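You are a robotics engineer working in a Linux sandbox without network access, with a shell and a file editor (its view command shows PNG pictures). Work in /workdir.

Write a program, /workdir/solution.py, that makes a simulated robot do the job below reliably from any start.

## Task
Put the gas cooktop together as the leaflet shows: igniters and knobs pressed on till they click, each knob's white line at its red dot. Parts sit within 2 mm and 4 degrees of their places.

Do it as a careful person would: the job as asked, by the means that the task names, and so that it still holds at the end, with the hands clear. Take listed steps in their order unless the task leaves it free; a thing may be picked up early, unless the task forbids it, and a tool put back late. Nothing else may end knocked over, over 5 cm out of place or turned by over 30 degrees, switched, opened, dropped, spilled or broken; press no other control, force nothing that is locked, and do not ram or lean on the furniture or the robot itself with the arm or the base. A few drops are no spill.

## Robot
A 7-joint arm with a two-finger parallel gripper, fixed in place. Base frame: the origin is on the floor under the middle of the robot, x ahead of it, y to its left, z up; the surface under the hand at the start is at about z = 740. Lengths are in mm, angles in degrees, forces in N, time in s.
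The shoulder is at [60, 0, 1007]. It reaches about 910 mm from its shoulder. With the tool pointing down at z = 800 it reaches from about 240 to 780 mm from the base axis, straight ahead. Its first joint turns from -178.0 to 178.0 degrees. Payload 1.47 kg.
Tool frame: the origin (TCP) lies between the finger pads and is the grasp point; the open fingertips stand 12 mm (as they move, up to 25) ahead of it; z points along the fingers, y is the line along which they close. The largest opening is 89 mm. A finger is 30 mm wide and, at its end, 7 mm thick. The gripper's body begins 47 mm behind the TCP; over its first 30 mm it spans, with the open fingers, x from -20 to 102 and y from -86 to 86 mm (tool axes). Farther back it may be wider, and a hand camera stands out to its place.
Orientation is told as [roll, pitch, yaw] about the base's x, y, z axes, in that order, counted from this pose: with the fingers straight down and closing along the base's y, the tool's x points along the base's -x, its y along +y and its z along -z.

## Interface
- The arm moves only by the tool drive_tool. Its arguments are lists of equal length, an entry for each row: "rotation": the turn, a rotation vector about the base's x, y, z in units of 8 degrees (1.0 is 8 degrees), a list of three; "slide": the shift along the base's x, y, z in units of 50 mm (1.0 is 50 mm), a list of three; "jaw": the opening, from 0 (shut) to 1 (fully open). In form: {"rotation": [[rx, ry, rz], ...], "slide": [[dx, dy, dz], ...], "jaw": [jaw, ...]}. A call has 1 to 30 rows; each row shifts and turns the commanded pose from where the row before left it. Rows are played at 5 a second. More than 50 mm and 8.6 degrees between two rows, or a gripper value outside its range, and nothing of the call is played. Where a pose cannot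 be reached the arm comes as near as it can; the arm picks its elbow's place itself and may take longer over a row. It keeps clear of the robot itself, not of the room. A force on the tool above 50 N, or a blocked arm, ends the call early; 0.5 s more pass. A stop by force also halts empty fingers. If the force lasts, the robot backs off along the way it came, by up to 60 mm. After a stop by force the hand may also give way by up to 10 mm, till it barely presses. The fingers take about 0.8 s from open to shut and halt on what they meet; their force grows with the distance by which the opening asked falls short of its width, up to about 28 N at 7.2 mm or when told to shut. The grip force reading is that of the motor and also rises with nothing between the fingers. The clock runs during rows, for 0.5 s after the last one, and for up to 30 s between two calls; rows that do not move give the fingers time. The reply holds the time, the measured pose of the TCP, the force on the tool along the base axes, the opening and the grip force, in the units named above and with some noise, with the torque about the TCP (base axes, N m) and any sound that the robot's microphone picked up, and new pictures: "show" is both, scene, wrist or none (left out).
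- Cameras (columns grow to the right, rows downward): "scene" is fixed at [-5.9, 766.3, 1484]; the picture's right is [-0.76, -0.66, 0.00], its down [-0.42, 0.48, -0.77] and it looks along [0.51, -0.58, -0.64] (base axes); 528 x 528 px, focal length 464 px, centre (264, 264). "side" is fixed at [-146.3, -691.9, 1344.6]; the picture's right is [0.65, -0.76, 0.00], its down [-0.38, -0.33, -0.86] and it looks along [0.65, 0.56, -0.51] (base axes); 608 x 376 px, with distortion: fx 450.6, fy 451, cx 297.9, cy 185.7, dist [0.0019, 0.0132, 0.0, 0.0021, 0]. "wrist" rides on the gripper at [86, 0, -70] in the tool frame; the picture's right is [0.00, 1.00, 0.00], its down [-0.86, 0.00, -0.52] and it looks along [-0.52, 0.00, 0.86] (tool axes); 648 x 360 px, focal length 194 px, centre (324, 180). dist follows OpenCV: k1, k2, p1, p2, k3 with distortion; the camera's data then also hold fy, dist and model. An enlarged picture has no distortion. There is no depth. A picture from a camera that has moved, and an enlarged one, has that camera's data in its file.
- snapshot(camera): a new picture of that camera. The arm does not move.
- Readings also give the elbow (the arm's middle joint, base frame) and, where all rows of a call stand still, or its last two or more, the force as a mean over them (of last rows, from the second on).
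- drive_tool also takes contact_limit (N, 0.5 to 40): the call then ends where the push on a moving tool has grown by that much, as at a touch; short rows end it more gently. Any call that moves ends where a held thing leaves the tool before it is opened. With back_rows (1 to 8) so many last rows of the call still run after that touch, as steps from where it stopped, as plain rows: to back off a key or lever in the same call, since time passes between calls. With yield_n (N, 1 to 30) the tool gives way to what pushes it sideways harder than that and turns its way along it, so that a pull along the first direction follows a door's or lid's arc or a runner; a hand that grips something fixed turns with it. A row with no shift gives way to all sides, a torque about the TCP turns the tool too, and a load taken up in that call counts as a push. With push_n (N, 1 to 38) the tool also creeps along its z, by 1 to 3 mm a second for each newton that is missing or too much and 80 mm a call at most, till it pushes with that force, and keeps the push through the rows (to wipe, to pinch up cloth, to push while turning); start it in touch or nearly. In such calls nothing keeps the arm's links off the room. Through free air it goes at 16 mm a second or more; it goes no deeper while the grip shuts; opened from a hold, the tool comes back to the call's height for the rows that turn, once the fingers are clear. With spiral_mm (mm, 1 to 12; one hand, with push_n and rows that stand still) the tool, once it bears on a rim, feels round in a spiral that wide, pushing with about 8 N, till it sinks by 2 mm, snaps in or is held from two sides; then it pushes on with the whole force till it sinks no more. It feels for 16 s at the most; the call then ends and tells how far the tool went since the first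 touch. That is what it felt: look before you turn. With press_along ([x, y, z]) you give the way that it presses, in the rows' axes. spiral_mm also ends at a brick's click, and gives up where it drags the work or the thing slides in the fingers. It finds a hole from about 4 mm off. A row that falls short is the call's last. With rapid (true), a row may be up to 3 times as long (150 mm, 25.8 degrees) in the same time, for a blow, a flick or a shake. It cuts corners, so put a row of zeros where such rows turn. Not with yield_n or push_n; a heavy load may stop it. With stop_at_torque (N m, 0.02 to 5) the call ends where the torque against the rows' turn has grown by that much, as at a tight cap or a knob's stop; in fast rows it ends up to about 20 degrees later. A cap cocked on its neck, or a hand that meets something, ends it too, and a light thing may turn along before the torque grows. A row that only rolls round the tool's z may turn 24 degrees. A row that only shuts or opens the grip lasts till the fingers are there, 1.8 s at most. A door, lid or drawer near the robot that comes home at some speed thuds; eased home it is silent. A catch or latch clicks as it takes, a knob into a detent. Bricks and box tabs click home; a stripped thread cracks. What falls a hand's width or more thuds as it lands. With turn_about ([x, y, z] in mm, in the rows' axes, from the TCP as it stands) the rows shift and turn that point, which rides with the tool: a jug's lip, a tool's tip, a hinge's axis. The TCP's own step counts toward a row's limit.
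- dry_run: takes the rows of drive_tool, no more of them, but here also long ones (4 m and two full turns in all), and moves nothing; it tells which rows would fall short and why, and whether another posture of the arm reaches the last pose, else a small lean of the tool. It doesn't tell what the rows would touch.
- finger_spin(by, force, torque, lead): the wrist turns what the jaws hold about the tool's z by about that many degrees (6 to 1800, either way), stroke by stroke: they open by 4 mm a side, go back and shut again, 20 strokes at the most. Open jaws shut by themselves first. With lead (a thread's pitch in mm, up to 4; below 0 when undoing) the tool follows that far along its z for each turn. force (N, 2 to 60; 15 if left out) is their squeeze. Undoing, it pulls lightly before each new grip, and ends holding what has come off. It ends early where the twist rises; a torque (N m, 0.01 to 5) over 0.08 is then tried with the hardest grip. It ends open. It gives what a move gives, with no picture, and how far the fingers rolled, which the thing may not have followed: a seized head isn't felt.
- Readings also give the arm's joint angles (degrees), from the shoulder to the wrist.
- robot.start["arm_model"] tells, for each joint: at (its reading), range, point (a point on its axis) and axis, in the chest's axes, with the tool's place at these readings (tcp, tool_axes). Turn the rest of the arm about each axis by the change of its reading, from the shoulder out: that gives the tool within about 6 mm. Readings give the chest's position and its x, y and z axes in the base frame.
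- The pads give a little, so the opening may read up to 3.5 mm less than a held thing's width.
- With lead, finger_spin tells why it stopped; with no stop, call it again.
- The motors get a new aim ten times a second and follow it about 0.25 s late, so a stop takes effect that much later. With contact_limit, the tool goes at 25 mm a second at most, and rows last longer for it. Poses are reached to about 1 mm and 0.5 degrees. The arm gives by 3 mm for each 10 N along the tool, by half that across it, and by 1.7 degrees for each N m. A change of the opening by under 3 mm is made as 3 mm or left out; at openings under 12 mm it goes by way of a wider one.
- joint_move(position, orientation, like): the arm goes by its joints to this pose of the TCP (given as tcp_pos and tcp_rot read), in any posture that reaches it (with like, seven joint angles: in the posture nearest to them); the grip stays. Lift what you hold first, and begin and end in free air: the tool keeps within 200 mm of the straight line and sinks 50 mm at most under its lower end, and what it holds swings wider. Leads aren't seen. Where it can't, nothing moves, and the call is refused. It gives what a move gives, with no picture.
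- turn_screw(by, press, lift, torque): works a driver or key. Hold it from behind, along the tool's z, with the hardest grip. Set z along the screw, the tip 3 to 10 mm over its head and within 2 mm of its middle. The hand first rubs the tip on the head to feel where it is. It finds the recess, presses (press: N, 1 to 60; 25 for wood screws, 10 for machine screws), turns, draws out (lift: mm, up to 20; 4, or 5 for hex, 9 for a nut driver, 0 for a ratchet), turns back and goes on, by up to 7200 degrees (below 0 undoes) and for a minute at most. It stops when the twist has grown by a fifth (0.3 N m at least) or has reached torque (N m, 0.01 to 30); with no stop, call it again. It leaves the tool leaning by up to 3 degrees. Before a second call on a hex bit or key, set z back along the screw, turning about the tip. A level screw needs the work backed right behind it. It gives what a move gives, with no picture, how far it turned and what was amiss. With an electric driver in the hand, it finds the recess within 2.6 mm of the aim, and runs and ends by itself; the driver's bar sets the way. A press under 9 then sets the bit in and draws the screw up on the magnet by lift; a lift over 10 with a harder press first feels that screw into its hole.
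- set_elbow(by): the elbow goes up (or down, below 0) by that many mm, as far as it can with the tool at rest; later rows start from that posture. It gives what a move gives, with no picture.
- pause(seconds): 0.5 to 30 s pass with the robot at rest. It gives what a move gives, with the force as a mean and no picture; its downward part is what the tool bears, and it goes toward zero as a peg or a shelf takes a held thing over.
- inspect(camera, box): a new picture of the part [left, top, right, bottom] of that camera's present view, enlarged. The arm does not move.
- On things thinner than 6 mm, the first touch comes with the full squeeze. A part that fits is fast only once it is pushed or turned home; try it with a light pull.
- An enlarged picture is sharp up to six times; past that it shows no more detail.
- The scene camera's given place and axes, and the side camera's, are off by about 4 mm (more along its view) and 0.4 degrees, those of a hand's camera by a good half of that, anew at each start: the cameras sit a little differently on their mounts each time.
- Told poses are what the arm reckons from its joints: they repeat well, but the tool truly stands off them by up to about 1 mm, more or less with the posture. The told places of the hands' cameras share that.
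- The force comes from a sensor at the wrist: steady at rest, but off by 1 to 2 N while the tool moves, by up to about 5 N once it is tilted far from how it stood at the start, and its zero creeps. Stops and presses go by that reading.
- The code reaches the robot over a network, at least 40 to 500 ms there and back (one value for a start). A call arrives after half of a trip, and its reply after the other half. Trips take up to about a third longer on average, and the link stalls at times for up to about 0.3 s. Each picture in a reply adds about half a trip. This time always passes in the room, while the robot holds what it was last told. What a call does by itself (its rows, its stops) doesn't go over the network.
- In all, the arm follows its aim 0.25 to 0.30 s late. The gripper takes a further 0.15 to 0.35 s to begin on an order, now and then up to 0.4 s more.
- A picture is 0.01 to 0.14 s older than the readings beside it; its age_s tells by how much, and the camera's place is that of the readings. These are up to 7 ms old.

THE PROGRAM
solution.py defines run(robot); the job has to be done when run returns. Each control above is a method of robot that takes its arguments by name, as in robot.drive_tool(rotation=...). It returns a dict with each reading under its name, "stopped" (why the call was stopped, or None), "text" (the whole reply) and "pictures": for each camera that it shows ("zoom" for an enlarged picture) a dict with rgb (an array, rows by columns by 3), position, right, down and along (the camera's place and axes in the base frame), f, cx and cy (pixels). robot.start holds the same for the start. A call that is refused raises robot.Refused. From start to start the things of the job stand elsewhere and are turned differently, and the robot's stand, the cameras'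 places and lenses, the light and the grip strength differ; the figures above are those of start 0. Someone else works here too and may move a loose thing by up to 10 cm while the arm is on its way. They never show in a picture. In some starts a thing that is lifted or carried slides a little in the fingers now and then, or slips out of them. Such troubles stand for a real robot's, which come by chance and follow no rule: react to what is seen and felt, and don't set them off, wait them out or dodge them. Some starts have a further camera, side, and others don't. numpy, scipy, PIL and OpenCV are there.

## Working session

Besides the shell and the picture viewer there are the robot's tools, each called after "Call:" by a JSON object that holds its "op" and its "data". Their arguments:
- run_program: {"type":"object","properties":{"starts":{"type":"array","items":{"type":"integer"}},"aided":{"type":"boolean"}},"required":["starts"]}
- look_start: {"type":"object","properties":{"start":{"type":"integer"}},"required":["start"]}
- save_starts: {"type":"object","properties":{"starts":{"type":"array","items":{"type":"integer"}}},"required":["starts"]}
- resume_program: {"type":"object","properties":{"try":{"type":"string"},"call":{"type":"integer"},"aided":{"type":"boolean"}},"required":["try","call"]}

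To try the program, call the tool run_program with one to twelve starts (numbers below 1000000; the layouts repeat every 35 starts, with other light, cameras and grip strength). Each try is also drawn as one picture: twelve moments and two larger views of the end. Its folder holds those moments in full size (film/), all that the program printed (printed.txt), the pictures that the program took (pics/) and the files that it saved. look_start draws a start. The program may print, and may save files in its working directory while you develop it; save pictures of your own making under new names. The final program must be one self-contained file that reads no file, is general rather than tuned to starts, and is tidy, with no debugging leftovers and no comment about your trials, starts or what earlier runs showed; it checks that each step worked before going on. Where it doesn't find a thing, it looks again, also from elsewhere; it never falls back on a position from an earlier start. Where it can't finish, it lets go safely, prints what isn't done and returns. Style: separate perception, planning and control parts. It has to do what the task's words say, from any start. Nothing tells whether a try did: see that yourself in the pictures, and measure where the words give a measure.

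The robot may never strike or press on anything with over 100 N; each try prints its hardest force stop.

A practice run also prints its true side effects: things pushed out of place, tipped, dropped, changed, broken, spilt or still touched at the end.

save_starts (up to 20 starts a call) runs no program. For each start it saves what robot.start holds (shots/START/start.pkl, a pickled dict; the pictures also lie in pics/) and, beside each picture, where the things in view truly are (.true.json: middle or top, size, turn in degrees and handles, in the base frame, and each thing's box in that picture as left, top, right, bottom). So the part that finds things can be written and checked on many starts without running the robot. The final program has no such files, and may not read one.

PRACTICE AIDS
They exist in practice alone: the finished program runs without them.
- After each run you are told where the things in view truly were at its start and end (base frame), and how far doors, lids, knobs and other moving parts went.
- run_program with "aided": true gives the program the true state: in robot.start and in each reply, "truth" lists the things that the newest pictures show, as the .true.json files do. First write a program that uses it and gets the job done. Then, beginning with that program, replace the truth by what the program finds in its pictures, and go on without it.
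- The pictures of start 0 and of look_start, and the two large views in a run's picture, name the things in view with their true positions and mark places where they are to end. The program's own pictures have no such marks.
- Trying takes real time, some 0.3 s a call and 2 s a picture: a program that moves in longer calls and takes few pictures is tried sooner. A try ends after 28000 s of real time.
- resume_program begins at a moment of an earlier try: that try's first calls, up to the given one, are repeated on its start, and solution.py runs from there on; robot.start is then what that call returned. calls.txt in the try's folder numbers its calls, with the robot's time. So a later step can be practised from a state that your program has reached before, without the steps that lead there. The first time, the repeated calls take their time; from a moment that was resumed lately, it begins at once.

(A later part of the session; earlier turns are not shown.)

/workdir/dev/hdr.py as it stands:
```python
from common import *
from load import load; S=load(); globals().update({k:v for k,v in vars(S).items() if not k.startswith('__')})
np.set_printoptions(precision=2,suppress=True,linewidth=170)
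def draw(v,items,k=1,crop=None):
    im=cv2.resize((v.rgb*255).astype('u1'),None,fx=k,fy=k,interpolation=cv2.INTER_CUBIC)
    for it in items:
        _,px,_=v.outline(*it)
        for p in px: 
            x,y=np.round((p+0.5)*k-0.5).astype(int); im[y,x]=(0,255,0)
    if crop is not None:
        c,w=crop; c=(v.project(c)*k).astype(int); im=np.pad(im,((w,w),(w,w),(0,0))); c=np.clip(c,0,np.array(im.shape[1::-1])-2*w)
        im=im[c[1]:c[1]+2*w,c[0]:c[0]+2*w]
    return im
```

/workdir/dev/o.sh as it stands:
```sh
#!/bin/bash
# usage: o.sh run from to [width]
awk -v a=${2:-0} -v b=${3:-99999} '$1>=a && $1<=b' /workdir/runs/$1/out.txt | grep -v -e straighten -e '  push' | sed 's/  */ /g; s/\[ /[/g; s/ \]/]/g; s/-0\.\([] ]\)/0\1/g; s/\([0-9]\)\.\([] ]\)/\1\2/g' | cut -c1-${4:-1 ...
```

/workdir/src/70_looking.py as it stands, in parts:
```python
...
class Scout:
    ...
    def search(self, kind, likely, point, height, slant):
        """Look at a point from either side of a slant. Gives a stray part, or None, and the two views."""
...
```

Call:
{"op": "run_program", "data": {"starts": [21,23,24,25,27,28,29,30]}}

```text
start 21: the program ran to its end; ended at 1242 s after 581 calls; force stops 0; side effects: none; picture: runs/025_start21/film.png
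truly, at the start (base frame, mm): large burner base middle [518.0, 390.0, 749.0], turned 95.0 degrees; large burner crown middle [494.0, 531.0, 749.0], turned 114.0 degrees; large burner cap middle [402.0, 391.0, 747.0], turned -161.0 degrees; pan support middle [708.0, 428.0, 766.0], turned 65.0 degrees; knob seal middle [355.0, -214.0, 744.0], turned -80.0 degrees; knob collar middle [365.0, -148.0, 745.0], turned 123.0 degrees; small burner base middle [566.0, -292.0, 749.0], turned -76.0 degrees; small burner crown middle [596.0, -416.0, 749.0], turned 43.0 degrees; small burner cap middle [391.0, -284.0, 747.0], turned 43.0 degrees; pan support middle [790.0, -332.0, 766.0], turned 161.0 degrees; knob seal middle [371.0, 40.0, 744.0], turned -66.0 degrees; knob collar middle [436.0, -392.0, 745.0], turned -51.0 degrees; igniter middle [318.0, 212.0, 744.0], turned -36.0 degrees; burner knob middle [355.0, 297.0, 753.0], turned -98.0 degrees; igniter middle [337.0, 92.0, 744.0], turned -155.0 degrees; burner knob middle [379.0, 212.0, 753.0], turned -151.0 degrees
truly, at the end (base frame, mm): large burner base middle [571.0, 191.0, 788.0], turned -90.0 degrees; large burner crown middle [570.0, 192.0, 799.0], turned 82.0 degrees; large burner cap middle [570.0, 192.0, 809.0], turned 169.0 degrees; pan support middle [571.0, 191.0, 805.0], turned 0.0 degrees; knob seal middle [510.0, -154.0, 783.0], turned -65.0 degrees; knob collar middle [631.0, -154.0, 784.0], turned 143.0 degrees; small burner base middle [571.0, 1.0, 788.0], turned -90.0 degrees; small burner crown middle [571.0, 1.0, 799.0], turned 83.0 degrees; small burner cap middle [570.0, 1.0, 809.0], turned 83.0 degrees; pan support middle [570.0, 2.0, 805.0], turned -180.0 degrees; knob seal middle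 [630.0, -153.0, 783.0], turned -165.0 degrees; knob collar middle [509.0, -153.0, 784.0], turned -21.0 degrees; igniter middle [610.0, 192.0, 795.0], turned 37.0 degrees; burner knob middle [630.0, -153.0, 802.0], turned -91.0 degrees; igniter middle [604.0, 2.0, 795.0], turned 19.0 degrees; burner knob middle [510.0, -153.0, 802.0], turned -90.0 degrees
large burner base: it does not look right
pan support: it slipped out of the fingers
The cooktop is put together.

start 23: the program ran to its end; ended at 913 s after 527 calls; force stops 0; side effects: none; picture: runs/025_start23/film.png
truly, at the start (base frame, mm): large burner base middle [166.0, 571.0, 749.0], turned -44.0 degrees; large burner crown middle [-6.0, 544.0, 749.0], turned -180.0 degrees; large burner cap middle [95.0, 660.0, 747.0], turned 102.0 degrees; pan support middle [311.0, 769.0, 766.0], turned -146.0 degrees; knob seal middle [275.0, 196.0, 744.0], turned 33.0 degrees; knob collar middle [337.0, 171.0, 745.0], turned -40.0 degrees; small burner base middle [661.0, 85.0, 749.0], turned -12.0 degrees; small burner crown middle [730.0, 5.0, 749.0], turned -131.0 degrees; small burner cap middle [590.0, -73.0, 747.0], turned -44.0 degrees; pan support middle [816.0, 198.0, 766.0], turned 128.0 degrees; knob seal middle [461.0, 66.0, 744.0], turned 38.0 degrees; knob collar middle [691.0, -109.0, 745.0], turned -142.0 degrees; igniter middle [227.0, 250.0, 744.0], turned 76.0 degrees; burner knob middle [150.0, 351.0, 753.0], turned 63.0 degrees; igniter middle [229.0, 209.0, 744.0], turned 159.0 degrees; burner knob middle [181.0, 300.0, 753.0], turned 133.0 degrees
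truly, at the end (base frame, mm): large burner base middle [338.0, 469.0, 788.0], turned -44.0 degrees; large burner crown middle [338.0, 468.0, 799.0], turned 140.0 degrees; large burner cap middle [338.0, 468.0, 809.0], turned 72.0 degrees; pan support middle [473.0, 334.0, 805.0], turned 135.0 degrees; knob seal middle [540.0, 182.0, 783.0], turned 14.0 degrees; knob collar middle [625.0, 268.0, 784.0], turned -50.0 degrees; small burner base middle [472.0, 335.0, 788.0], turned -46.0 degrees; small burner crown middle [473.0, 335.0, 799.0], turned -101.0 degrees; small burner cap middle [473.0, 335.0, 809.0], turned -3.0 degrees; pan support middle [338.0, 469.0, 805.0], turned 135.0 degrees; knob seal middle [625.0, 267.0, 783.0], turned 64.0 degrees; knob collar middle [540.0, 182.0, 784.0], turned -112.0 degrees; igniter middle [366.0, 496.0, 795.0], turned 104.0 degrees; burner knob middle [624.0, 267.0, 802.0], turned -45.0 degrees; igniter middle [496.0, 358.0, 795.0], turned -3.0 degrees; burner knob middle [540.0, 182.0, 802.0], turned -45.0 degrees
The cooktop is put together.

start 24: the program ran to its end; ended at 934 s after 526 calls; force stops 0; side effects: none; picture: runs/025_start24/film.png
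truly, at the start (base frame, mm): large burner base middle [648.0, -62.0, 749.0], turned 169.0 degrees; large burner crown middle [760.0, 21.0, 749.0], turned 26.0 degrees; large burner cap middle [567.0, 70.0, 747.0], turned -84.0 degrees; pan support middle [807.0, -193.0, 766.0], turned -162.0 degrees; knob seal middle [267.0, -212.0, 744.0], turned 89.0 degrees; knob collar middle [187.0, -334.0, 745.0], turned -55.0 degrees; small burner base middle [112.0, -599.0, 749.0], turned -133.0 degrees; small burner crown middle [37.0, -660.0, 749.0], turned -101.0 degrees; small burner cap middle [68.0, -505.0, 747.0], turned -124.0 degrees; pan support middle [284.0, -781.0, 766.0], turned -161.0 degrees; knob seal middle [-41.0, -545.0, 744.0], turned 144.0 degrees; knob collar middle [96.0, -389.0, 745.0], turned 106.0 degrees; igniter middle [350.0, -209.0, 744.0], turned 40.0 degrees; burner knob middle [442.0, -48.0, 753.0], turned -109.0 degrees; igniter middle [346.0, -138.0, 744.0], turned 50.0 degrees; burner knob middle [403.0, -107.0, 753.0], turned 50.0 degrees
truly, at the end (base frame, mm): large burner base middle [539.0, -268.0, 788.0], turned -135.0 degrees; large burner crown middle [539.0, -268.0, 799.0], turned -4.0 degrees; large burner cap middle [538.0, -268.0, 809.0], turned -114.0 degrees; pan support middle [539.0, -268.0, 805.0], turned 135.0 degrees; knob seal middle [338.0, -554.0, 783.0], turned 50.0 degrees; knob collar middle [253.0, -469.0, 784.0], turned -55.0 degrees; small burner base middle [405.0, -402.0, 788.0], turned -135.0 degrees; small burner crown middle [405.0, -402.0, 799.0], turned -50.0 degrees; small burner cap middle [405.0, -402.0, 809.0], turned -84.0 degrees; pan support middle [404.0, -402.0, 805.0], turned 135.0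 degrees; knob seal middle [253.0, -469.0, 783.0], turned -175.0 degrees; knob collar middle [338.0, -555.0, 784.0], turned 125.0 degrees; igniter middle [567.0, -296.0, 795.0], turned -13.0 degrees; burner knob middle [337.0, -554.0, 802.0], turned -135.0 degrees; igniter middle [429.0, -426.0, 795.0], turned -48.0 degrees; burner knob middle [252.0, -469.0, 802.0], turned -135.0 degrees
igniter: it does not lie as it was laid
The cooktop is put together.

start 25: the program ran to its end; ended at 1086 s after 570 calls; force stops 0; side effects: none; picture: runs/025_start25/film.png
truly, at the start (base frame, mm): large burner base middle [533.0, 372.0, 749.0], turned -101.0 degrees; large burner crown middle [482.0, 501.0, 749.0], turned 114.0 degrees; large burner cap middle [377.0, 367.0, 747.0], turned -134.0 degrees; pan support middle [746.0, 447.0, 766.0], turned -2.0 degrees; knob seal middle [389.0, 11.0, 744.0], turned 160.0 degrees; knob collar middle [368.0, -69.0, 745.0], turned 50.0 degrees; small burner base middle [491.0, -320.0, 749.0], turned -155.0 degrees; small burner crown middle [506.0, -437.0, 749.0], turned -45.0 degrees; small burner cap middle [381.0, -449.0, 747.0], turned -68.0 degrees; pan support middle [715.0, -325.0, 766.0], turned 102.0 degrees; knob seal middle [320.0, -1.0, 744.0], turned 0.0 degrees; knob collar middle [374.0, -157.0, 745.0], turned -8.0 degrees; igniter middle [348.0, 66.0, 744.0], turned 179.0 degrees; burner knob middle [368.0, 282.0, 753.0], turned -55.0 degrees; igniter middle [396.0, 94.0, 744.0], turned -56.0 degrees; burner knob middle [377.0, 186.0, 753.0], turned -117.0 degrees
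truly, at the end (base frame, mm): large burner base middle [571.0, 192.0, 788.0], turned -90.0 degrees; large burner crown middle [570.0, 192.0, 799.0], turned 83.0 degrees; large burner cap middle [570.0, 193.0, 809.0], turned -163.0 degrees; pan support middle [570.0, 192.0, 805.0], turned 90.0 degrees; knob seal middle [630.0, -153.0, 783.0], turned 140.0 degrees; knob collar middle [511.0, -153.0, 784.0], turned 40.0 degrees; small burner base middle [571.0, 2.0, 788.0], turned -90.0 degrees; small burner crown middle [570.0, 1.0, 799.0], turned -5.0 degrees; small burner cap middle [570.0, 2.0, 809.0], turned -18.0 degrees; pan support middle [571.0, 1.0, 805.0], turned 90.0 degrees; knob seal middle [510.0, -153.0, 783.0], turned -20.0 degrees; knob collar middle [631.0, -153.0, 784.0], turned 2.0 degrees; igniter middle [604.0, 2.0, 795.0], turned 50.0 degrees; burner knob middle [630.0, -153.0, 802.0], turned -90.0 degrees; igniter middle [610.0, 192.0, 795.0], turned 80.0 degrees; burner knob middle [510.0, -153.0, 802.0], turned -90.0 degrees
igniter: it does not lie as it was laid
igniter: it does not lie as it was laid
burner knob: the fingers did not get hold of it
The cooktop is put together.

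start 27: the program ran to its end; ended at 1172 s after 565 calls; force stops 0; side effects: none; picture: runs/025_start27/film.png
truly, at the start (base frame, mm): large burner base middle [477.0, 381.0, 749.0], turned 24.0 degrees; large burner crown middle [400.0, 527.0, 749.0], turned 100.0 degrees; large burner cap middle [503.0, 530.0, 747.0], turned -92.0 degrees; pan support middle [766.0, 420.0, 766.0], turned 13.0 degrees; knob seal middle [341.0, -31.0, 744.0], turned 155.0 degrees; knob collar middle [360.0, -112.0, 745.0], turned 170.0 degrees; small burner base middle [465.0, -342.0, 749.0], turned -86.0 degrees; small burner crown middle [449.0, -462.0, 749.0], turned -154.0 degrees; small burner cap middle [362.0, -322.0, 747.0], turned 127.0 degrees; pan support middle [754.0, -347.0, 766.0], turned 60.0 degrees; knob seal middle [392.0, 44.0, 744.0], turned 84.0 degrees; knob collar middle [378.0, -234.0, 745.0], turned 8.0 degrees; igniter middle [391.0, 91.0, 744.0], turned -90.0 degrees; burner knob middle [343.0, 289.0, 753.0], turned -176.0 degrees; igniter middle [359.0, 168.0, 744.0], turned -175.0 degrees; burner knob middle [374.0, 220.0, 753.0], turned -154.0 degrees
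truly, at the end (base frame, mm): large burner base middle [571.0, 192.0, 788.0], turned -90.0 degrees; large burner crown middle [570.0, 192.0, 799.0], turned 60.0 degrees; large burner cap middle [571.0, 192.0, 809.0], turned -123.0 degrees; pan support middle [571.0, 193.0, 805.0], turned 90.0 degrees; knob seal middle [511.0, -153.0, 783.0], turned 147.0 degrees; knob collar middle [511.0, -154.0, 784.0], turned 169.0 degrees; small burner base middle [570.0, 2.0, 788.0], turned -90.0 degrees; small burner crown middle [569.0, 2.0, 799.0], turned -104.0 degrees; small burner cap middle [568.0, 2.0, 809.0], turned 177.0 degrees; pan support middle [570.0, 2.0, 805.0], turned 90.0 degrees; knob seal middle [631.0, -153.0, 783.0], turned 116.0 degrees; knob collar middle [631.0, -154.0, 784.0], turned 28.0 degrees; igniter middle [604.0, 2.0, 795.0], turned 23.0 degrees; burner knob middle [510.0, -153.0, 802.0], turned -90.0 degrees; igniter middle [610.0, 192.0, 795.0], turned 85.0 degrees; burner knob middle [630.0, -153.0, 802.0], turned -90.0 degrees
The cooktop is put together.

start 28: the program ran to its end; ended at 1003 s after 540 calls; force stops 0; side effects: none; picture: runs/025_start28/film.png
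truly, at the start (base frame, mm): large burner base middle [622.0, -76.0, 749.0], turned 180.0 degrees; large burner crown middle [725.0, 18.0, 749.0], turned 152.0 degrees; large burner cap middle [559.0, 67.0, 747.0], turned 92.0 degrees; pan support middle [820.0, -207.0, 766.0], turned 120.0 degrees; knob seal middle [108.0, -499.0, 744.0], turned 20.0 degrees; knob collar middle [175.0, -335.0, 745.0], turned -140.0 degrees; small burner base middle [185.0, -642.0, 749.0], turned -43.0 degrees; small burner crown middle [64.0, -630.0, 749.0], turned -43.0 degrees; small burner cap middle [40.0, -533.0, 747.0], turned 108.0 degrees; pan support middle [278.0, -758.0, 766.0], turned 45.0 degrees; knob seal middle [261.0, -283.0, 744.0], turned 43.0 degrees; knob collar middle [95.0, -413.0, 745.0], turned 108.0 degrees; igniter middle [378.0, -187.0, 744.0], turned -131.0 degrees; burner knob middle [495.0, -19.0, 753.0], turned -178.0 degrees; igniter middle [284.0, -209.0, 744.0], turned -91.0 degrees; burner knob middle [458.0, -82.0, 753.0], turned -150.0 degrees
truly, at the end (base frame, mm): large burner base middle [539.0, -267.0, 788.0], turned -135.0 degrees; large burner crown middle [539.0, -267.0, 799.0], turned 124.0 degrees; large burner cap middle [539.0, -268.0, 809.0], turned 61.0 degrees; pan support middle [540.0, -268.0, 805.0], turned -135.0 degrees; knob seal middle [338.0, -554.0, 783.0], turned 39.0 degrees; knob collar middle [338.0, -554.0, 784.0], turned -130.0 degrees; small burner base middle [405.0, -402.0, 788.0], turned -135.0 degrees; small burner crown middle [405.0, -401.0, 799.0], turned -3.0 degrees; small burner cap middle [405.0, -401.0, 809.0], turned 158.0 degrees; pan support middle [405.0, -402.0, 805.0], turned -45.0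 degrees; knob seal middle [253.0, -469.0, 783.0], turned 27.0 degrees; knob collar middle [254.0, -469.0, 784.0], turned 128.0 degrees; igniter middle [429.0, -426.0, 795.0], turned -99.0 degrees; burner knob middle [337.0, -554.0, 802.0], turned -135.0 degrees; igniter middle [567.0, -296.0, 795.0], turned -14.0 degrees; burner knob middle [252.0, -469.0, 802.0], turned -135.0 degrees
large burner cap: it no longer shows where it lay
The cooktop is put together.

start 29: the program ran to its end; ended at 1048 s after 559 calls; force stops 0; side effects: none; picture: runs/025_start29/film.png
truly, at the start (base frame, mm): large burner base middle [126.0, 558.0, 749.0], turned 113.0 degrees; large burner crown middle [12.0, 625.0, 749.0], turned -76.0 degrees; large burner cap middle [16.0, 489.0, 747.0], turned -51.0 degrees; pan support middle [303.0, 754.0, 766.0], turned 67.0 degrees; knob seal middle [220.0, 252.0, 744.0], turned 167.0 degrees; knob collar middle [417.0, 91.0, 745.0], turned -127.0 degrees; small burner base middle [619.0, 7.0, 749.0], turned 101.0 degrees; small burner crown middle [758.0, -4.0, 749.0], turned -44.0 degrees; small burner cap middle [558.0, -89.0, 747.0], turned -138.0 degrees; pan support middle [782.0, 187.0, 766.0], turned 142.0 degrees; knob seal middle [343.0, 147.0, 744.0], turned 99.0 degrees; knob collar middle [497.0, 38.0, 745.0], turned -43.0 degrees; igniter middle [208.0, 309.0, 744.0], turned -135.0 degrees; burner knob middle [91.0, 431.0, 753.0], turned 74.0 degrees; igniter middle [259.0, 306.0, 744.0], turned -98.0 degrees; burner knob middle [132.0, 362.0, 753.0], turned -111.0 degrees
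truly, at the end (base frame, mm): large burner base middle [339.0, 468.0, 788.0], turned -45.0 degrees; large burner crown middle [338.0, 468.0, 799.0], turned -116.0 degrees; large burner cap middle [338.0, 468.0, 809.0], turned -91.0 degrees; pan support middle [472.0, 334.0, 805.0], turned 45.0 degrees; knob seal middle [624.0, 267.0, 783.0], turned 154.0 degrees; knob collar middle [625.0, 267.0, 784.0], turned -117.0 degrees; small burner base middle [473.0, 335.0, 788.0], turned -45.0 degrees; small burner crown middle [473.0, 335.0, 799.0], turned -4.0 degrees; small burner cap middle [473.0, 334.0, 809.0], turned -88.0 degrees; pan support middle [339.0, 468.0, 805.0], turned 135.0 degrees; knob seal middle [540.0, 182.0, 783.0], turned 100.0 degrees; knob collar middle [540.0, 182.0, 784.0], turned -23.0 degrees; igniter middle [496.0, 358.0, 795.0], turned 40.0 degrees; burner knob middle [540.0, 182.0, 802.0], turned -45.0 degrees; igniter middle [366.0, 496.0, 795.0], turned 104.0 degrees; burner knob middle [624.0, 267.0, 802.0], turned -45.0 degrees
igniter: the fingers did not get hold of it
The cooktop is put together.

start 30: the program ran to its end; ended at 1124 s after 577 calls; force stops 0; side effects: none; picture: runs/025_start30/film.png
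truly, at the start (base frame, mm): large burner base middle [512.0, 342.0, 749.0], turned -97.0 degrees; large burner crown middle [580.0, 466.0, 749.0], turned 28.0 degrees; large burner cap middle [390.0, 392.0, 747.0], turned 126.0 degrees; pan support middle [779.0, 398.0, 766.0], turned -71.0 degrees; knob seal middle [386.0, -283.0, 744.0], turned -145.0 degrees; knob collar middle [380.0, -192.0, 745.0], turned -87.0 degrees; small burner base middle [572.0, -382.0, 749.0], turned -34.0 degrees; small burner crown middle [519.0, -500.0, 749.0], turned 133.0 degrees; small burner cap middle [386.0, -412.0, 747.0], turned -35.0 degrees; pan support middle [751.0, -421.0, 766.0], turned 9.0 degrees; knob seal middle [382.0, -102.0, 744.0], turned 43.0 degrees; knob collar middle [365.0, -20.0, 745.0], turned -144.0 degrees; igniter middle [335.0, 73.0, 744.0], turned -141.0 degrees; burner knob middle [414.0, 298.0, 753.0], turned 158.0 degrees; igniter middle [342.0, 19.0, 744.0], turned -122.0 degrees; burner knob middle [348.0, 132.0, 753.0], turned 46.0 degrees
truly, at the end (base frame, mm): large burner base middle [571.0, 142.0, 788.0], turned -91.0 degrees; large burner crown middle [571.0, 142.0, 799.0], turned 12.0 degrees; large burner cap middle [571.0, 142.0, 809.0], turned 96.0 degrees; pan support middle [571.0, 142.0, 805.0], turned 0.0 degrees; knob seal middle [511.0, -203.0, 783.0], turned -125.0 degrees; knob collar middle [631.0, -204.0, 784.0], turned -77.0 degrees; small burner base middle [571.0, -48.0, 788.0], turned -90.0 degrees; small burner crown middle [571.0, -48.0, 799.0], turned 170.0 degrees; small burner cap middle [571.0, -49.0, 809.0], turned 5.0 degrees; pan support middle [570.0, -49.0, 805.0], turned -90.0 degrees; knob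 seal middle [631.0, -203.0, 783.0], turned 42.0 degrees; knob collar middle [511.0, -203.0, 784.0], turned 136.0 degrees; igniter middle [610.0, 142.0, 795.0], turned 43.0 degrees; burner knob middle [510.0, -203.0, 802.0], turned -90.0 degrees; igniter middle [604.0, -48.0, 795.0], turned -76.0 degrees; burner knob middle [630.0, -203.0, 802.0], turned -90.0 degrees
small burner crown: it slipped out of the fingers
small burner crown: it slipped out of the fingers
pan support: it slipped out of the fingers
The cooktop is put together.
```

```bash
cd /workdir; python dev/ev.py 025; ls runs/025_start27/film | head -30 | tr '\n' ' '; ls runs/025_start27/pics | tail -4; dev/o.sh 025_start27 150 330 110 | grep -v -e again -e down -e shut
```

```text
025_start21 128 troubled route 11.7|176 check 0.79 [-0.7 -0.9 3.6] large burner base|176 SETBACK large burner base it does not look right|478 held 0.67 [0.85, -0.2, -0.0, -7.3, -0.0, -0.8, 0.0] burner knob|508 SETBACK pan support it slipped out of the fingers|581 END cpu 79
025_start23 7 REFUSED [ 83.6 -35.5 1.7 126.6 1.7 62.7 -1.5] [121.07 -35.54 0. 126.|527 END cpu 72
025_start24 40 REFUSED [ 9. -8. 1. 100.5 -14.8 77.2 57. ] [-45.63 -46.47 0. 131.8 |42 REFUSED [ -2.7 -52.9 -22.2 130.3 -25.8 82.7 24.8] [-24.17 -49.68 -1|43 REFUSED [ -2.7 -52.9 -22.2 130.3 -25.8 82.7 24.8] [-45.63 -46.47 0.|61 cost 12.2 igniter|122 parked 0.51 [-1.9 -0.7 0.4] igniter|122 SETBACK igniter it does not lie as it was laid|526 END cpu 78
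025_start25 57 cost 13.8 igniter|74 parked 0.59 [-0.3 4.4 0.4] igniter|74 SETBACK igniter it does not lie as it was laid|113 cost 9.3 igniter|129 parked 0.16 [ 3.4 28.3 0. ] igniter|129 SETBACK igniter it does not lie as it was laid|434 SETBACK burner knob the fingers did not get hold of it|570 END cpu 86
025_start27 106 cost 17.7 igniter|332 REFUSED [-12.7 -56.3 -20.2 172.8 0.5 53.1 -64.5] [-30.52 -53.52 0.|512 held 0.33 [0.78, 42.9, 0.1, -16.8, 0.0, -44.6, 0.3] pan support|516 held 0.4 [0.81, 11.3, 0.1, -7.4, -0.0, -12.3, -0.1] pan support|520 held 0.46 [0.8, 12.6, -0.1, -7.5, -0.0, -12.9, -0.1] pan support|524 held 0.53 [0.82, 4.6, -0.0, -8.0, -0.0, -6.2, -0.0] pan support|532 REFUSED [ 66.7 77.2 -65.6 161.5 13.3 -93.9 69.7] [ 0.15 36.82 0. 1|545 check 0.77 [-2.1 0.4 -0.2] pan support|565 END cpu 77
025_start28 40 REFUSED [ 4.1 -8. 5.6 100.3 -14. 77.3 56.5] [-45.41 -46.75 0. 131.7|42 REFUSED [ -2.3 -53.1 -22. 130. -25.9 83.3 25.6] [-23.86 -49.93 -11.|43 REFUSED [ -2.3 -53.1 -22. 130. -25.9 83.3 25.6] [-45.41 -46.75 0. 1|57 REFUSED [-68.7 -67.1 51.7 167.8 37.6 58.5 33.7] [-53.11 -60.33 34.4|58 REFUSED [-68.7 -67.1 51.7 167.8 37.6 58.5 33.7] [-37.52 -53.55 17.2|59 REFUSED [-68.7 -67.1 51.7 167.8 37.6 58.5 33.7] [-21.93 -46.78 -0. |263 again 0.1 [ 1.7 -2. 0. ] large burner cap|263 SETBACK large burner cap it no longer shows where it lay|540 END cpu 74
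025_start29 121 SETBACK igniter the fingers did not get hold of it|131 cost 9.9 igniter|559 END cpu 80
025_start30 102 cost 20.3 igniter|229 SETBACK small burner crown it slipped out of the fingers|244 SETBACK small burner crown it slipped out of the fingers|532 SETBACK pan support it slipped out of the fingers|577 END cpu 77
00_0s.png 01_43s.png 02_82s.png 03_153s.png 04_215s.png 05_303s.png 06_376s.png 07_519s.png 08_712s.png 09_881s.png 10_1030s.png 11_1172s.png 616_zoom.json
616_zoom.png
619_zoom.json
619_zoom.png
151 check 0.79 [0.1 0 0]
155 take large burner base [-92 339 -31] m 0.86 cost 0.2 open 70 w 58 at [0 0 28] lean 0 roll 49 -43
171 held 0.85 [0.1 -0.1 0.1 0 0 0.5] 0.86 [-0.2 -0.1 0.3 0 -0.1 0.5]
172 cooktop 0.85 1342 [0.6 0 -0.2 0]
175 put True [0.4 0.4 -0.5]
179 check 0.86 [0.8 0.4 -0.6]
184 take small burner base [-107 -383 -30] m 0.94 cost 0.0 open 58 w 46 at [0 0 30] lean 0 roll 21 -23
195 held 0.79 [0 0 0 0 0 0.2] 0.79 [0.1 0 -0.2 0 -0.1 0.3]
196 cooktop 0.9 1452 [-0.3 0.2 0 0]
199 put True [0.5 -0.2 -0.4]
203 check 0.85 [0.9 -0.3 -0.5]
210 take large burner crown [-169 485 -31] m 0.84 cost 0.0 open 74 w 62 at [0 0 28] lean 0 roll 3 -1
221 held 0.81 [0.8 -0.1 0.7 0 0 0] 0.81 [1.1 -0.1 0.5 0 -0.2 0]
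222 cooktop 0.86 1312 [0.1 -0.2 0.2 0]
225 put False [0.1 -0.1 -0.7]
230 check 0.85 [-0.1 0.3 0]
236 take small burner crown [-122 -504 -31] m 0.85 cost 0.0 open 62 w 50 at [0 0 30] lean 0 roll 0 0
249 held 0.83 [0.2 -0.1 0.1 0 0 0] 0.83 [0 -0.1 0.1 0 1.1 0]
250 cooktop 0.89 1260 [-0.2 0.1 0 0]
252 put True [0.5 -0.3 -1.1]
256 check 0.85 [0.9 0.1 0]
262 take large burner cap [-65 488 -32] m 0.94 cost 0.0 open 74 w 62 at [0 0 27] lean 0 roll 0 -1
273 held 0.78 [0.2 0 0.2 0 0 0] 0.78 [0.4 0 0 0 0 0]
274 cooktop 0.86 1322 [0.3 0 0 0]
276 put True [0.4 0 -0.7]
280 check 0.8 [0.8 0.3 0]
285 take small burner cap [-210 -364 -32] m 0.88 cost 0.0 open 62 w 50 at [0 0 29] lean 0 roll -3 0
298 held 0.81 [0.1 -0.1 0.1 0 0 0] 0.81 [0.5 -0.1 -0.3 0 -0.2 0]
299 cooktop 0.88 1286 [-0.2 0 -0.2 0]
301 put True [0.2 -0.2 -0.2]
305 check 0.8 [0.4 0.1 0]
309 take knob seal [-178 2 -35] m 0.92 cost 2.4 open 38 w 26 at [-4 0 29] lean 10 roll -58 -5
322 held 0.85 [-0.2 0 -0.1 0 0 0] 0.85 [0.3 0.1 -0.8 0 -0.7 0]
323 cooktop 0.88 709 [-0.1 -0.1 -0.1 0]
326 put True [-0.3 -0.7 -0.2]
330 check 0.89 [-0.2 -0.7 0]
```

```bash
cd /workdir; dev/o.sh 025_start27 500 570 150; cd dev; export OMP_NUM_THREADS=1 OPENBLAS_NUM_THREADS=1; python sh.py 025_start27 512r 516r 520r 524r
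```

```text
500 take pan support [183 -390 -14] m 0.89 cost 0.2 open 18 w 6 at [-49 0 65] lean 10 roll -3 0
503 again 0.81 [0.5 0 0.1]
506 down False [-0.3 -0.4 -0.3]
507 shut 5.9 27.9
512 held 0.33 [0 0.3 0 0 0 -0.1] 0.78 [42.9 0.1 -16.8 0 -44.6 0.3]
516 held 0.40 [4.3 -0.1 -2.2 0 0 0] 0.81 [11.3 0.1 -7.4 0 -12.3 -0.1]
520 held 0.46 [3.7 0 -2.7 0 0 -0.1] 0.80 [12.6 -0.1 -7.5 0 -12.9 -0.1]
524 held 0.53 [4 -0.5 -4 0 0 0.3] 0.82 [4.6 0 -8 0 -6.2 0]
532 REFUSED [66.7 77.2 -65.6 161.5 13.3 -93.9 69.7] [0.15 36.82 0 159.16 -0.2 -102 -0.04] [509.36 1.92 918.34]
535 held 0.80 [-0.1 0.4 0.1 0 0 -0.1] 0.81 [0.5 0.4 -0.4 0 -0.7 0]
536 cooktop 0.68 270 [1 -0.8 -0.1 0]
538 put True [0.3 -0.3 3.7]
539 rub 1.8 [-1.1 0.7] -3.5 [1.2 0 -0.4]
541 put True [-1.1 0.5 -1.7]
545 check 0.77 [-2.1 0.4 -0.2]
555 knob 0.88 1.4 [-1.3 0.3]
558 knob 0.91 -0.4 [-1.4 0.8]
561 cooktop 0.75 745 [-0.7 0.3 0.3 0]
561 check 0.82 [0.7 -0.2 0]
561 check 0.74 [1.1 0 -0.3]
564 cooktop 0.7 800 [-0.4 0.4 -0.2 0.1]
564 check 0.85 [-1.6 0.2 0]
564 check 0.78 [-0.4 -0.1 -0.1]
565 END cpu 77
```

View /tmp/a.png

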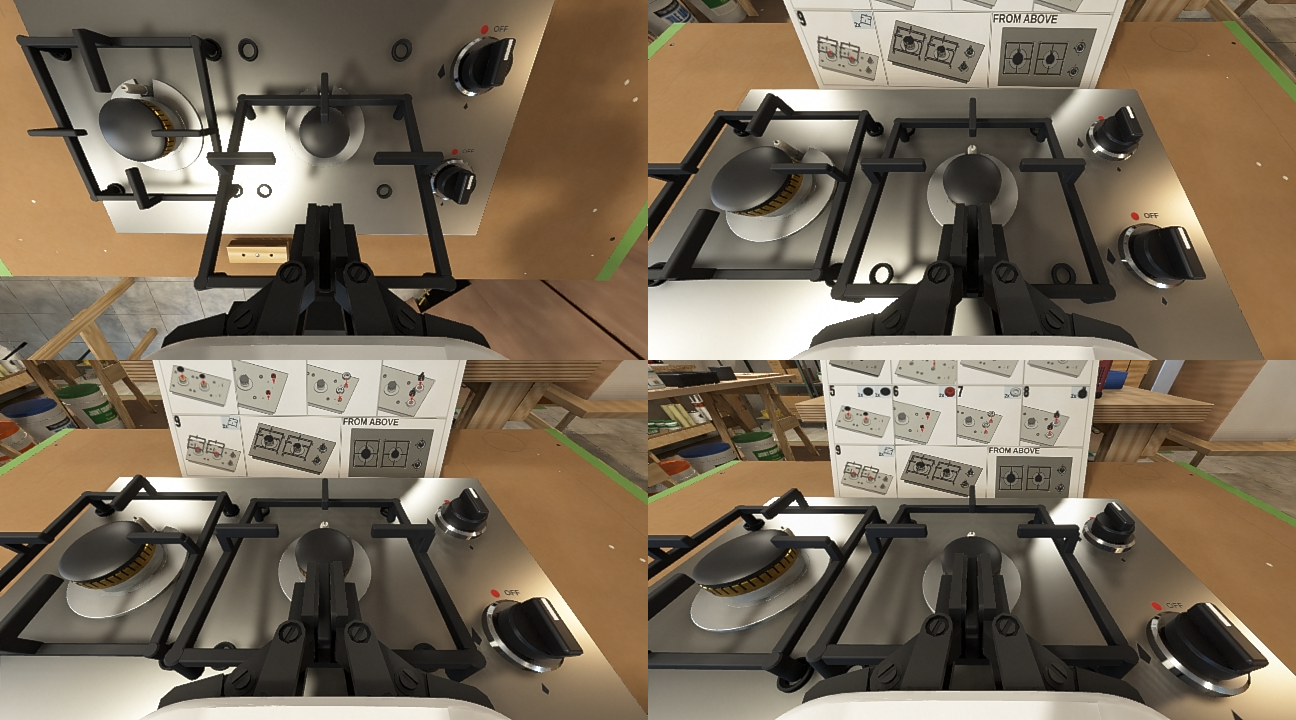

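```bash
cd /workdir; cat > dev/sup.py <<'EOF'
import glob,sys,re
for p in sorted(sum((glob.glob(f'/workdir/runs/{a}*') for a in sys.argv[1:]),[])):
    try: L=open(p+'/out.txt').read().splitlines()
    except: continue
    cur=None; out=[]
    for l in L:
        t=re.sub(r'\s+',' ',l).strip(); n,_,b=t.partition(' ')
        if b.startswith('take'):
            cur=None
            if 'pan support' in b:
                cur=[re.search(r'lean (-?\d+)',b)[1]+':']; out.append(cur)
        elif cur is not None:
            v=[float(x) for x in re.findall(r'-?[\d.]+',b)] if b.startswith(('held','down','shut')) else None
            if b.startswith('down'): cur.append(f'dz{v[2]}')
            if b.startswith('shut'): cur.append(f'F{v[1]:.0f}')
            if b.startswith('held'): cur.append(f'{v[12]:.0f}' if len(v)>12 else '?')
            if b.startswith('SETBACK'): cur.append('!'+b[20:30])
    print(p.split('/')[-1],' | '.join(' '.join(c) for c in out))
EOF
python dev/sup.py 019 020 023 025
```

```text
019_start10 18: dz0.0 F28 -1 | 18: dz0.1 F28 -1
019_start19 10: dz-1.0 F28 0 | 18: dz-0.3 F28 !it slipped | 0: dz0.4 F28 0
019_start22 10: dz-0.6 F28 -0 | 18: dz0.5 F28 -0
019_start26 10: dz-0.6 F28 0 | 10: dz-0.0 F28 0
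019_start5 10: dz-0.6 F28 0 | 10: dz-0.8 F28 0
019_start8 25: dz1.1 F28 -0 | 18: dz0.5 F27 -0
020_start1 
020_start11 
020_start12 10: dz-0.3 F28 0 | 10: dz0.3 F27 -0
020_start14 0: dz-0.1 F27 0 | 10: dz-0.2 F28 -0
020_start2 25: dz1.2 F28 0 | 10: dz-0.2 F27 0
020_start3 18: dz-0.3 F27 -0 | 25: dz0.5 F28 -1
020_start6 18: dz0.0 F23 !the finger | 25: dz0.9 F28 -1 | 25: dz1.5 F28 !it slipped | 18: dz0.2 F28 -0
020_start9 10: dz-1.4 F28 -0 | 18: dz-0.1 F28 -11 !the arm di !the arm di | 0: dz1.2 F28 0
023_start1 18: dz0.1 F28 -0 -0 | 25: dz1.4 F28 -1 -0
023_start11 10: dz-0.1 F28 -0 0 | 25: dz1.4 F28 -0 -0
023_start15 10: dz-0.5 F28 0 0 | 0: dz-0.0 F28 -2 -0
023_start16 18: dz0.0 F28 -0 -0 | 10: dz0.1 F27 -0 !it does no -20 | 0: dz1.9 F28 0 -0
023_start17 10: dz-0.2 F27 0 0 | 25: dz1.5 F28 -1 -0
023_start18 10: dz-0.7 F28 0 0 | 10: dz-0.5 F27 -0 0
023_start2 10: dz-0.4 F28 0 0 | 25: dz0.9 F27 -0 -0
023_start20 10: dz-0.6 F28 0 0 | 10: dz-0.0 F28 0 0
025_start21 10: dz-0.6 F28 !it slipped | 10: dz-0.3 F28 -1 -1 | 10: dz0.3 F28 -0 -1
025_start23 10: dz0.2 F28 0 -0 | 25: dz1.4 F28 -0 -0
025_start24 10: dz-1.2 F28 -0 0 | 18: dz0.3 F28 -0 -0
025_start25 25: dz0.7 F27 -1 -0 | 0: dz1.1 F28 0 -0
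025_start27 18: dz0.0 F27 -1 -0 | 10: dz-0.3 F28 -45 -12 -13 -6 -1
025_start28 18: dz0.6 F28 -1 -0 | 18: dz0.7 F27 -0 -0
025_start29 10: dz-0.9 F28 0 -0 | 10: dz-0.0 F27 0 0
025_start30 18: dz-0.5 F27 -1 -0 | 25: dz1.2 F28 !it slipped | 25: dz1.7 F28 -1 -0
```

```bash
cd /workdir; dev/o.sh 025_start21 150 200 150;  echo; dev/o.sh 025_start25 55 165 170; cat dev/x4.py | head -50
```

```text
155 again 0.9 [1.3 -0.1 -0.6]
158 down False [-0.1 -0.4 0.3]
159 shut 57.4 27.8
167 held 0.77 [-0.9 -0.1 -0.9 0 0 2.6] 0.79 [-1.3 0 -0.4 0.1 -0.4 2.8]
168 cooktop 0.93 820 [-1.3 -0.7 0.1 0]
172 put True [0.6 0.2 -0.7]
176 check 0.79 [-0.7 -0.9 3.6]
176 SETBACK large burner base it does not look right
184 cooktop 0.91 3992 [-0.6 -0.2 0.2 0]
184 stray [([-1.0, 150.0, 9.0], 1, 0.86, True), ([-1.0, 149.0, 8.0], 0, 0.86, True), ([-1.0, 149.0, 8.0], 0, 0.86, True)]
184 lead large burner base [1 150 0] 250 (array([-0.9, 149.6, 9]), 0, 0.86)
184 take large burner base [-1 150 9] m 0.86 cost 0.0 open 70 w 58 at [0 0 28] lean 0 roll -2 -6
187 again 0.89 [1.1 0.3 0.1]
190 down False [-0.1 0.5 0.4]
191 shut 58.0 27.6
195 held 0.83 [-0.9 0.8 -0.9 0 0 0] 0.83 [0 0.8 -1.8 0.1 -0.8 1.4]
196 cooktop 0.84 1465 [0.9 0.5 0.2 0]
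199 put True [0.8 -0.1 -0.2]

 57 take igniter [-175 52 -35] m 0.83 cost 13.8 open 34 w 26 at [21 7 10] lean 0 roll -15 -43
 61 again 0.77 [0.4 0.6 2.1]
 64 down True [0.3 -0.1 -0.4]
 65 shut 8.7 28.2
 73 cooktop 0.91 1340 [0 0.2 0.1 0]
 74 parked 0.59 [-0.3 4.4 0.4]
 74 SETBACK igniter it does not lie as it was laid
 82 cooktop 0.91 4867 [-0.1 -0.2 0.1 0]
 82 stray [([-35.0, 61.0, 5.0], 89, 0.81, True), ([-35.0, 55.0, 7.0], 91, 0.45, True), ([-210.0, 255.0, -35.0], 90, 0.0, False)]
 82 lead igniter [-34 56 0] 250 (array([-34.6, 61.4, 4.5]), 90, 0.81)
 82 take igniter [-35 61 4] m 0.81 cost 2.4 open 21 w 9 at [21 0 34] lean 60 roll 81 49
 88 again 0.85 [0.4 0.7 -0.6]
 91 down True [0.4 0.5 -0.1]
 92 shut 8.7 28.5
 97 held 0.78 [-0.3 -0.3 0 0 0 -0.3]
 98 cooktop 0.76 1423 [-0.2 -0.4 -1 0]
100 put True [0.2 0.6 2.2]
103 extra {'heard': 'snap'}
103 pressed 0.8 [-4 -1 15] snap
108 check 0.72 [-0.1 -1 0]
113 take igniter [-222 25 -34] m 0.77 cost 9.3 open 38 w 26 at [21 -3 13] lean 0 roll 17 20
117 again 0.78 [0 0.3 0.1]
120 down True [0.3 -0.2 -0.6]
121 shut 17.7 27.2
128 cooktop 0.86 2240 [0.3 0.4 0.8 -0.1]
129 parked 0.16 [3.4 28.3 0]
129 SETBACK igniter it does not lie as it was laid
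136 cooktop 0.91 4676 [0 -0.3 0.1 0]
136 stray [([-41.0, 51.0, 5.0], 91, 0.78, True), ([-209.0, 265.0, -35.0], 90, 0.29, True), ([-34.0, 52.0, 1.0], 89, 0.23, True)]
136 lead igniter [-35 53 0] 250 (array([-40.9, 50.6, 4.5]), 90, 0.78)
136 take igniter [-41 51 4] m 0.78 cost 0.3 open 21 w 9 at [21 0 16] lean 0 roll 22 79
139 again 0.86 [-0.3 0.7 -2.3]
142 down True [0.7 -0.8 -0.1]
143 shut 8.7 28.0
150 cooktop 0.89 1283 [0 0.3 0.4 0.1]
151 parked 0.82 [-0.5 0.4 0.1]
151 take igniter [-35 53 4] m 0.82 cost 2.6 open 21 w 9 at [21 0 34] lean 60 roll -103 58
156 again 0.85 [0.1 -0.4 -0.1]
159 down True [0.5 -0.7 0]
160 shut 8.7 27.6


def run(robot):
    S = pickle.load(open('/workdir/runs/020_start9/shots.pkl', 'rb')); d = [s for s in S if s['call'] == 508][0]
    print(sorted(robot.start))
    st = dict(pickle.load(open('/workdir/shots/9/start.pkl', 'rb'))); st.update(robot.start)
    c = Counted(robot); c.start = st
    arm = Arm(c); arm.mount = d['mount']; arm.jaw = 0
    KN = {k.name: k for k in KINDS}
    W = World(d['cooktop']); W.fitted = [Thing(KN[n], f) for n, f in d['fitted']]; W.loose = [Thing(KN[n], f, m) for n, f, m in d['loose']]
    w = Fitter(arm, W); w.load = Thing(SUPPORT, d['load'][1])
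    note = arm.note
    def noted(r):
        note(r); print('tool', np.round(arm.tool[:3, 3], 1), 'aim', np.round(arm.aim[:3, 3], 1), arm.force, arm.joints, r['stopped'])
    arm.note = noted
    goal = inverse(W.cooktop) @ arm.tool @ w.load.frame; goal = upright(BURNERS['small'], round(yaw_of(goal) / 90) * 90)
    try: w.lower(goal)
    except Setback as e: print(e)
    print('aim', arm.aim[:3, 3]); arm.rest(1.5); arm.look()
```

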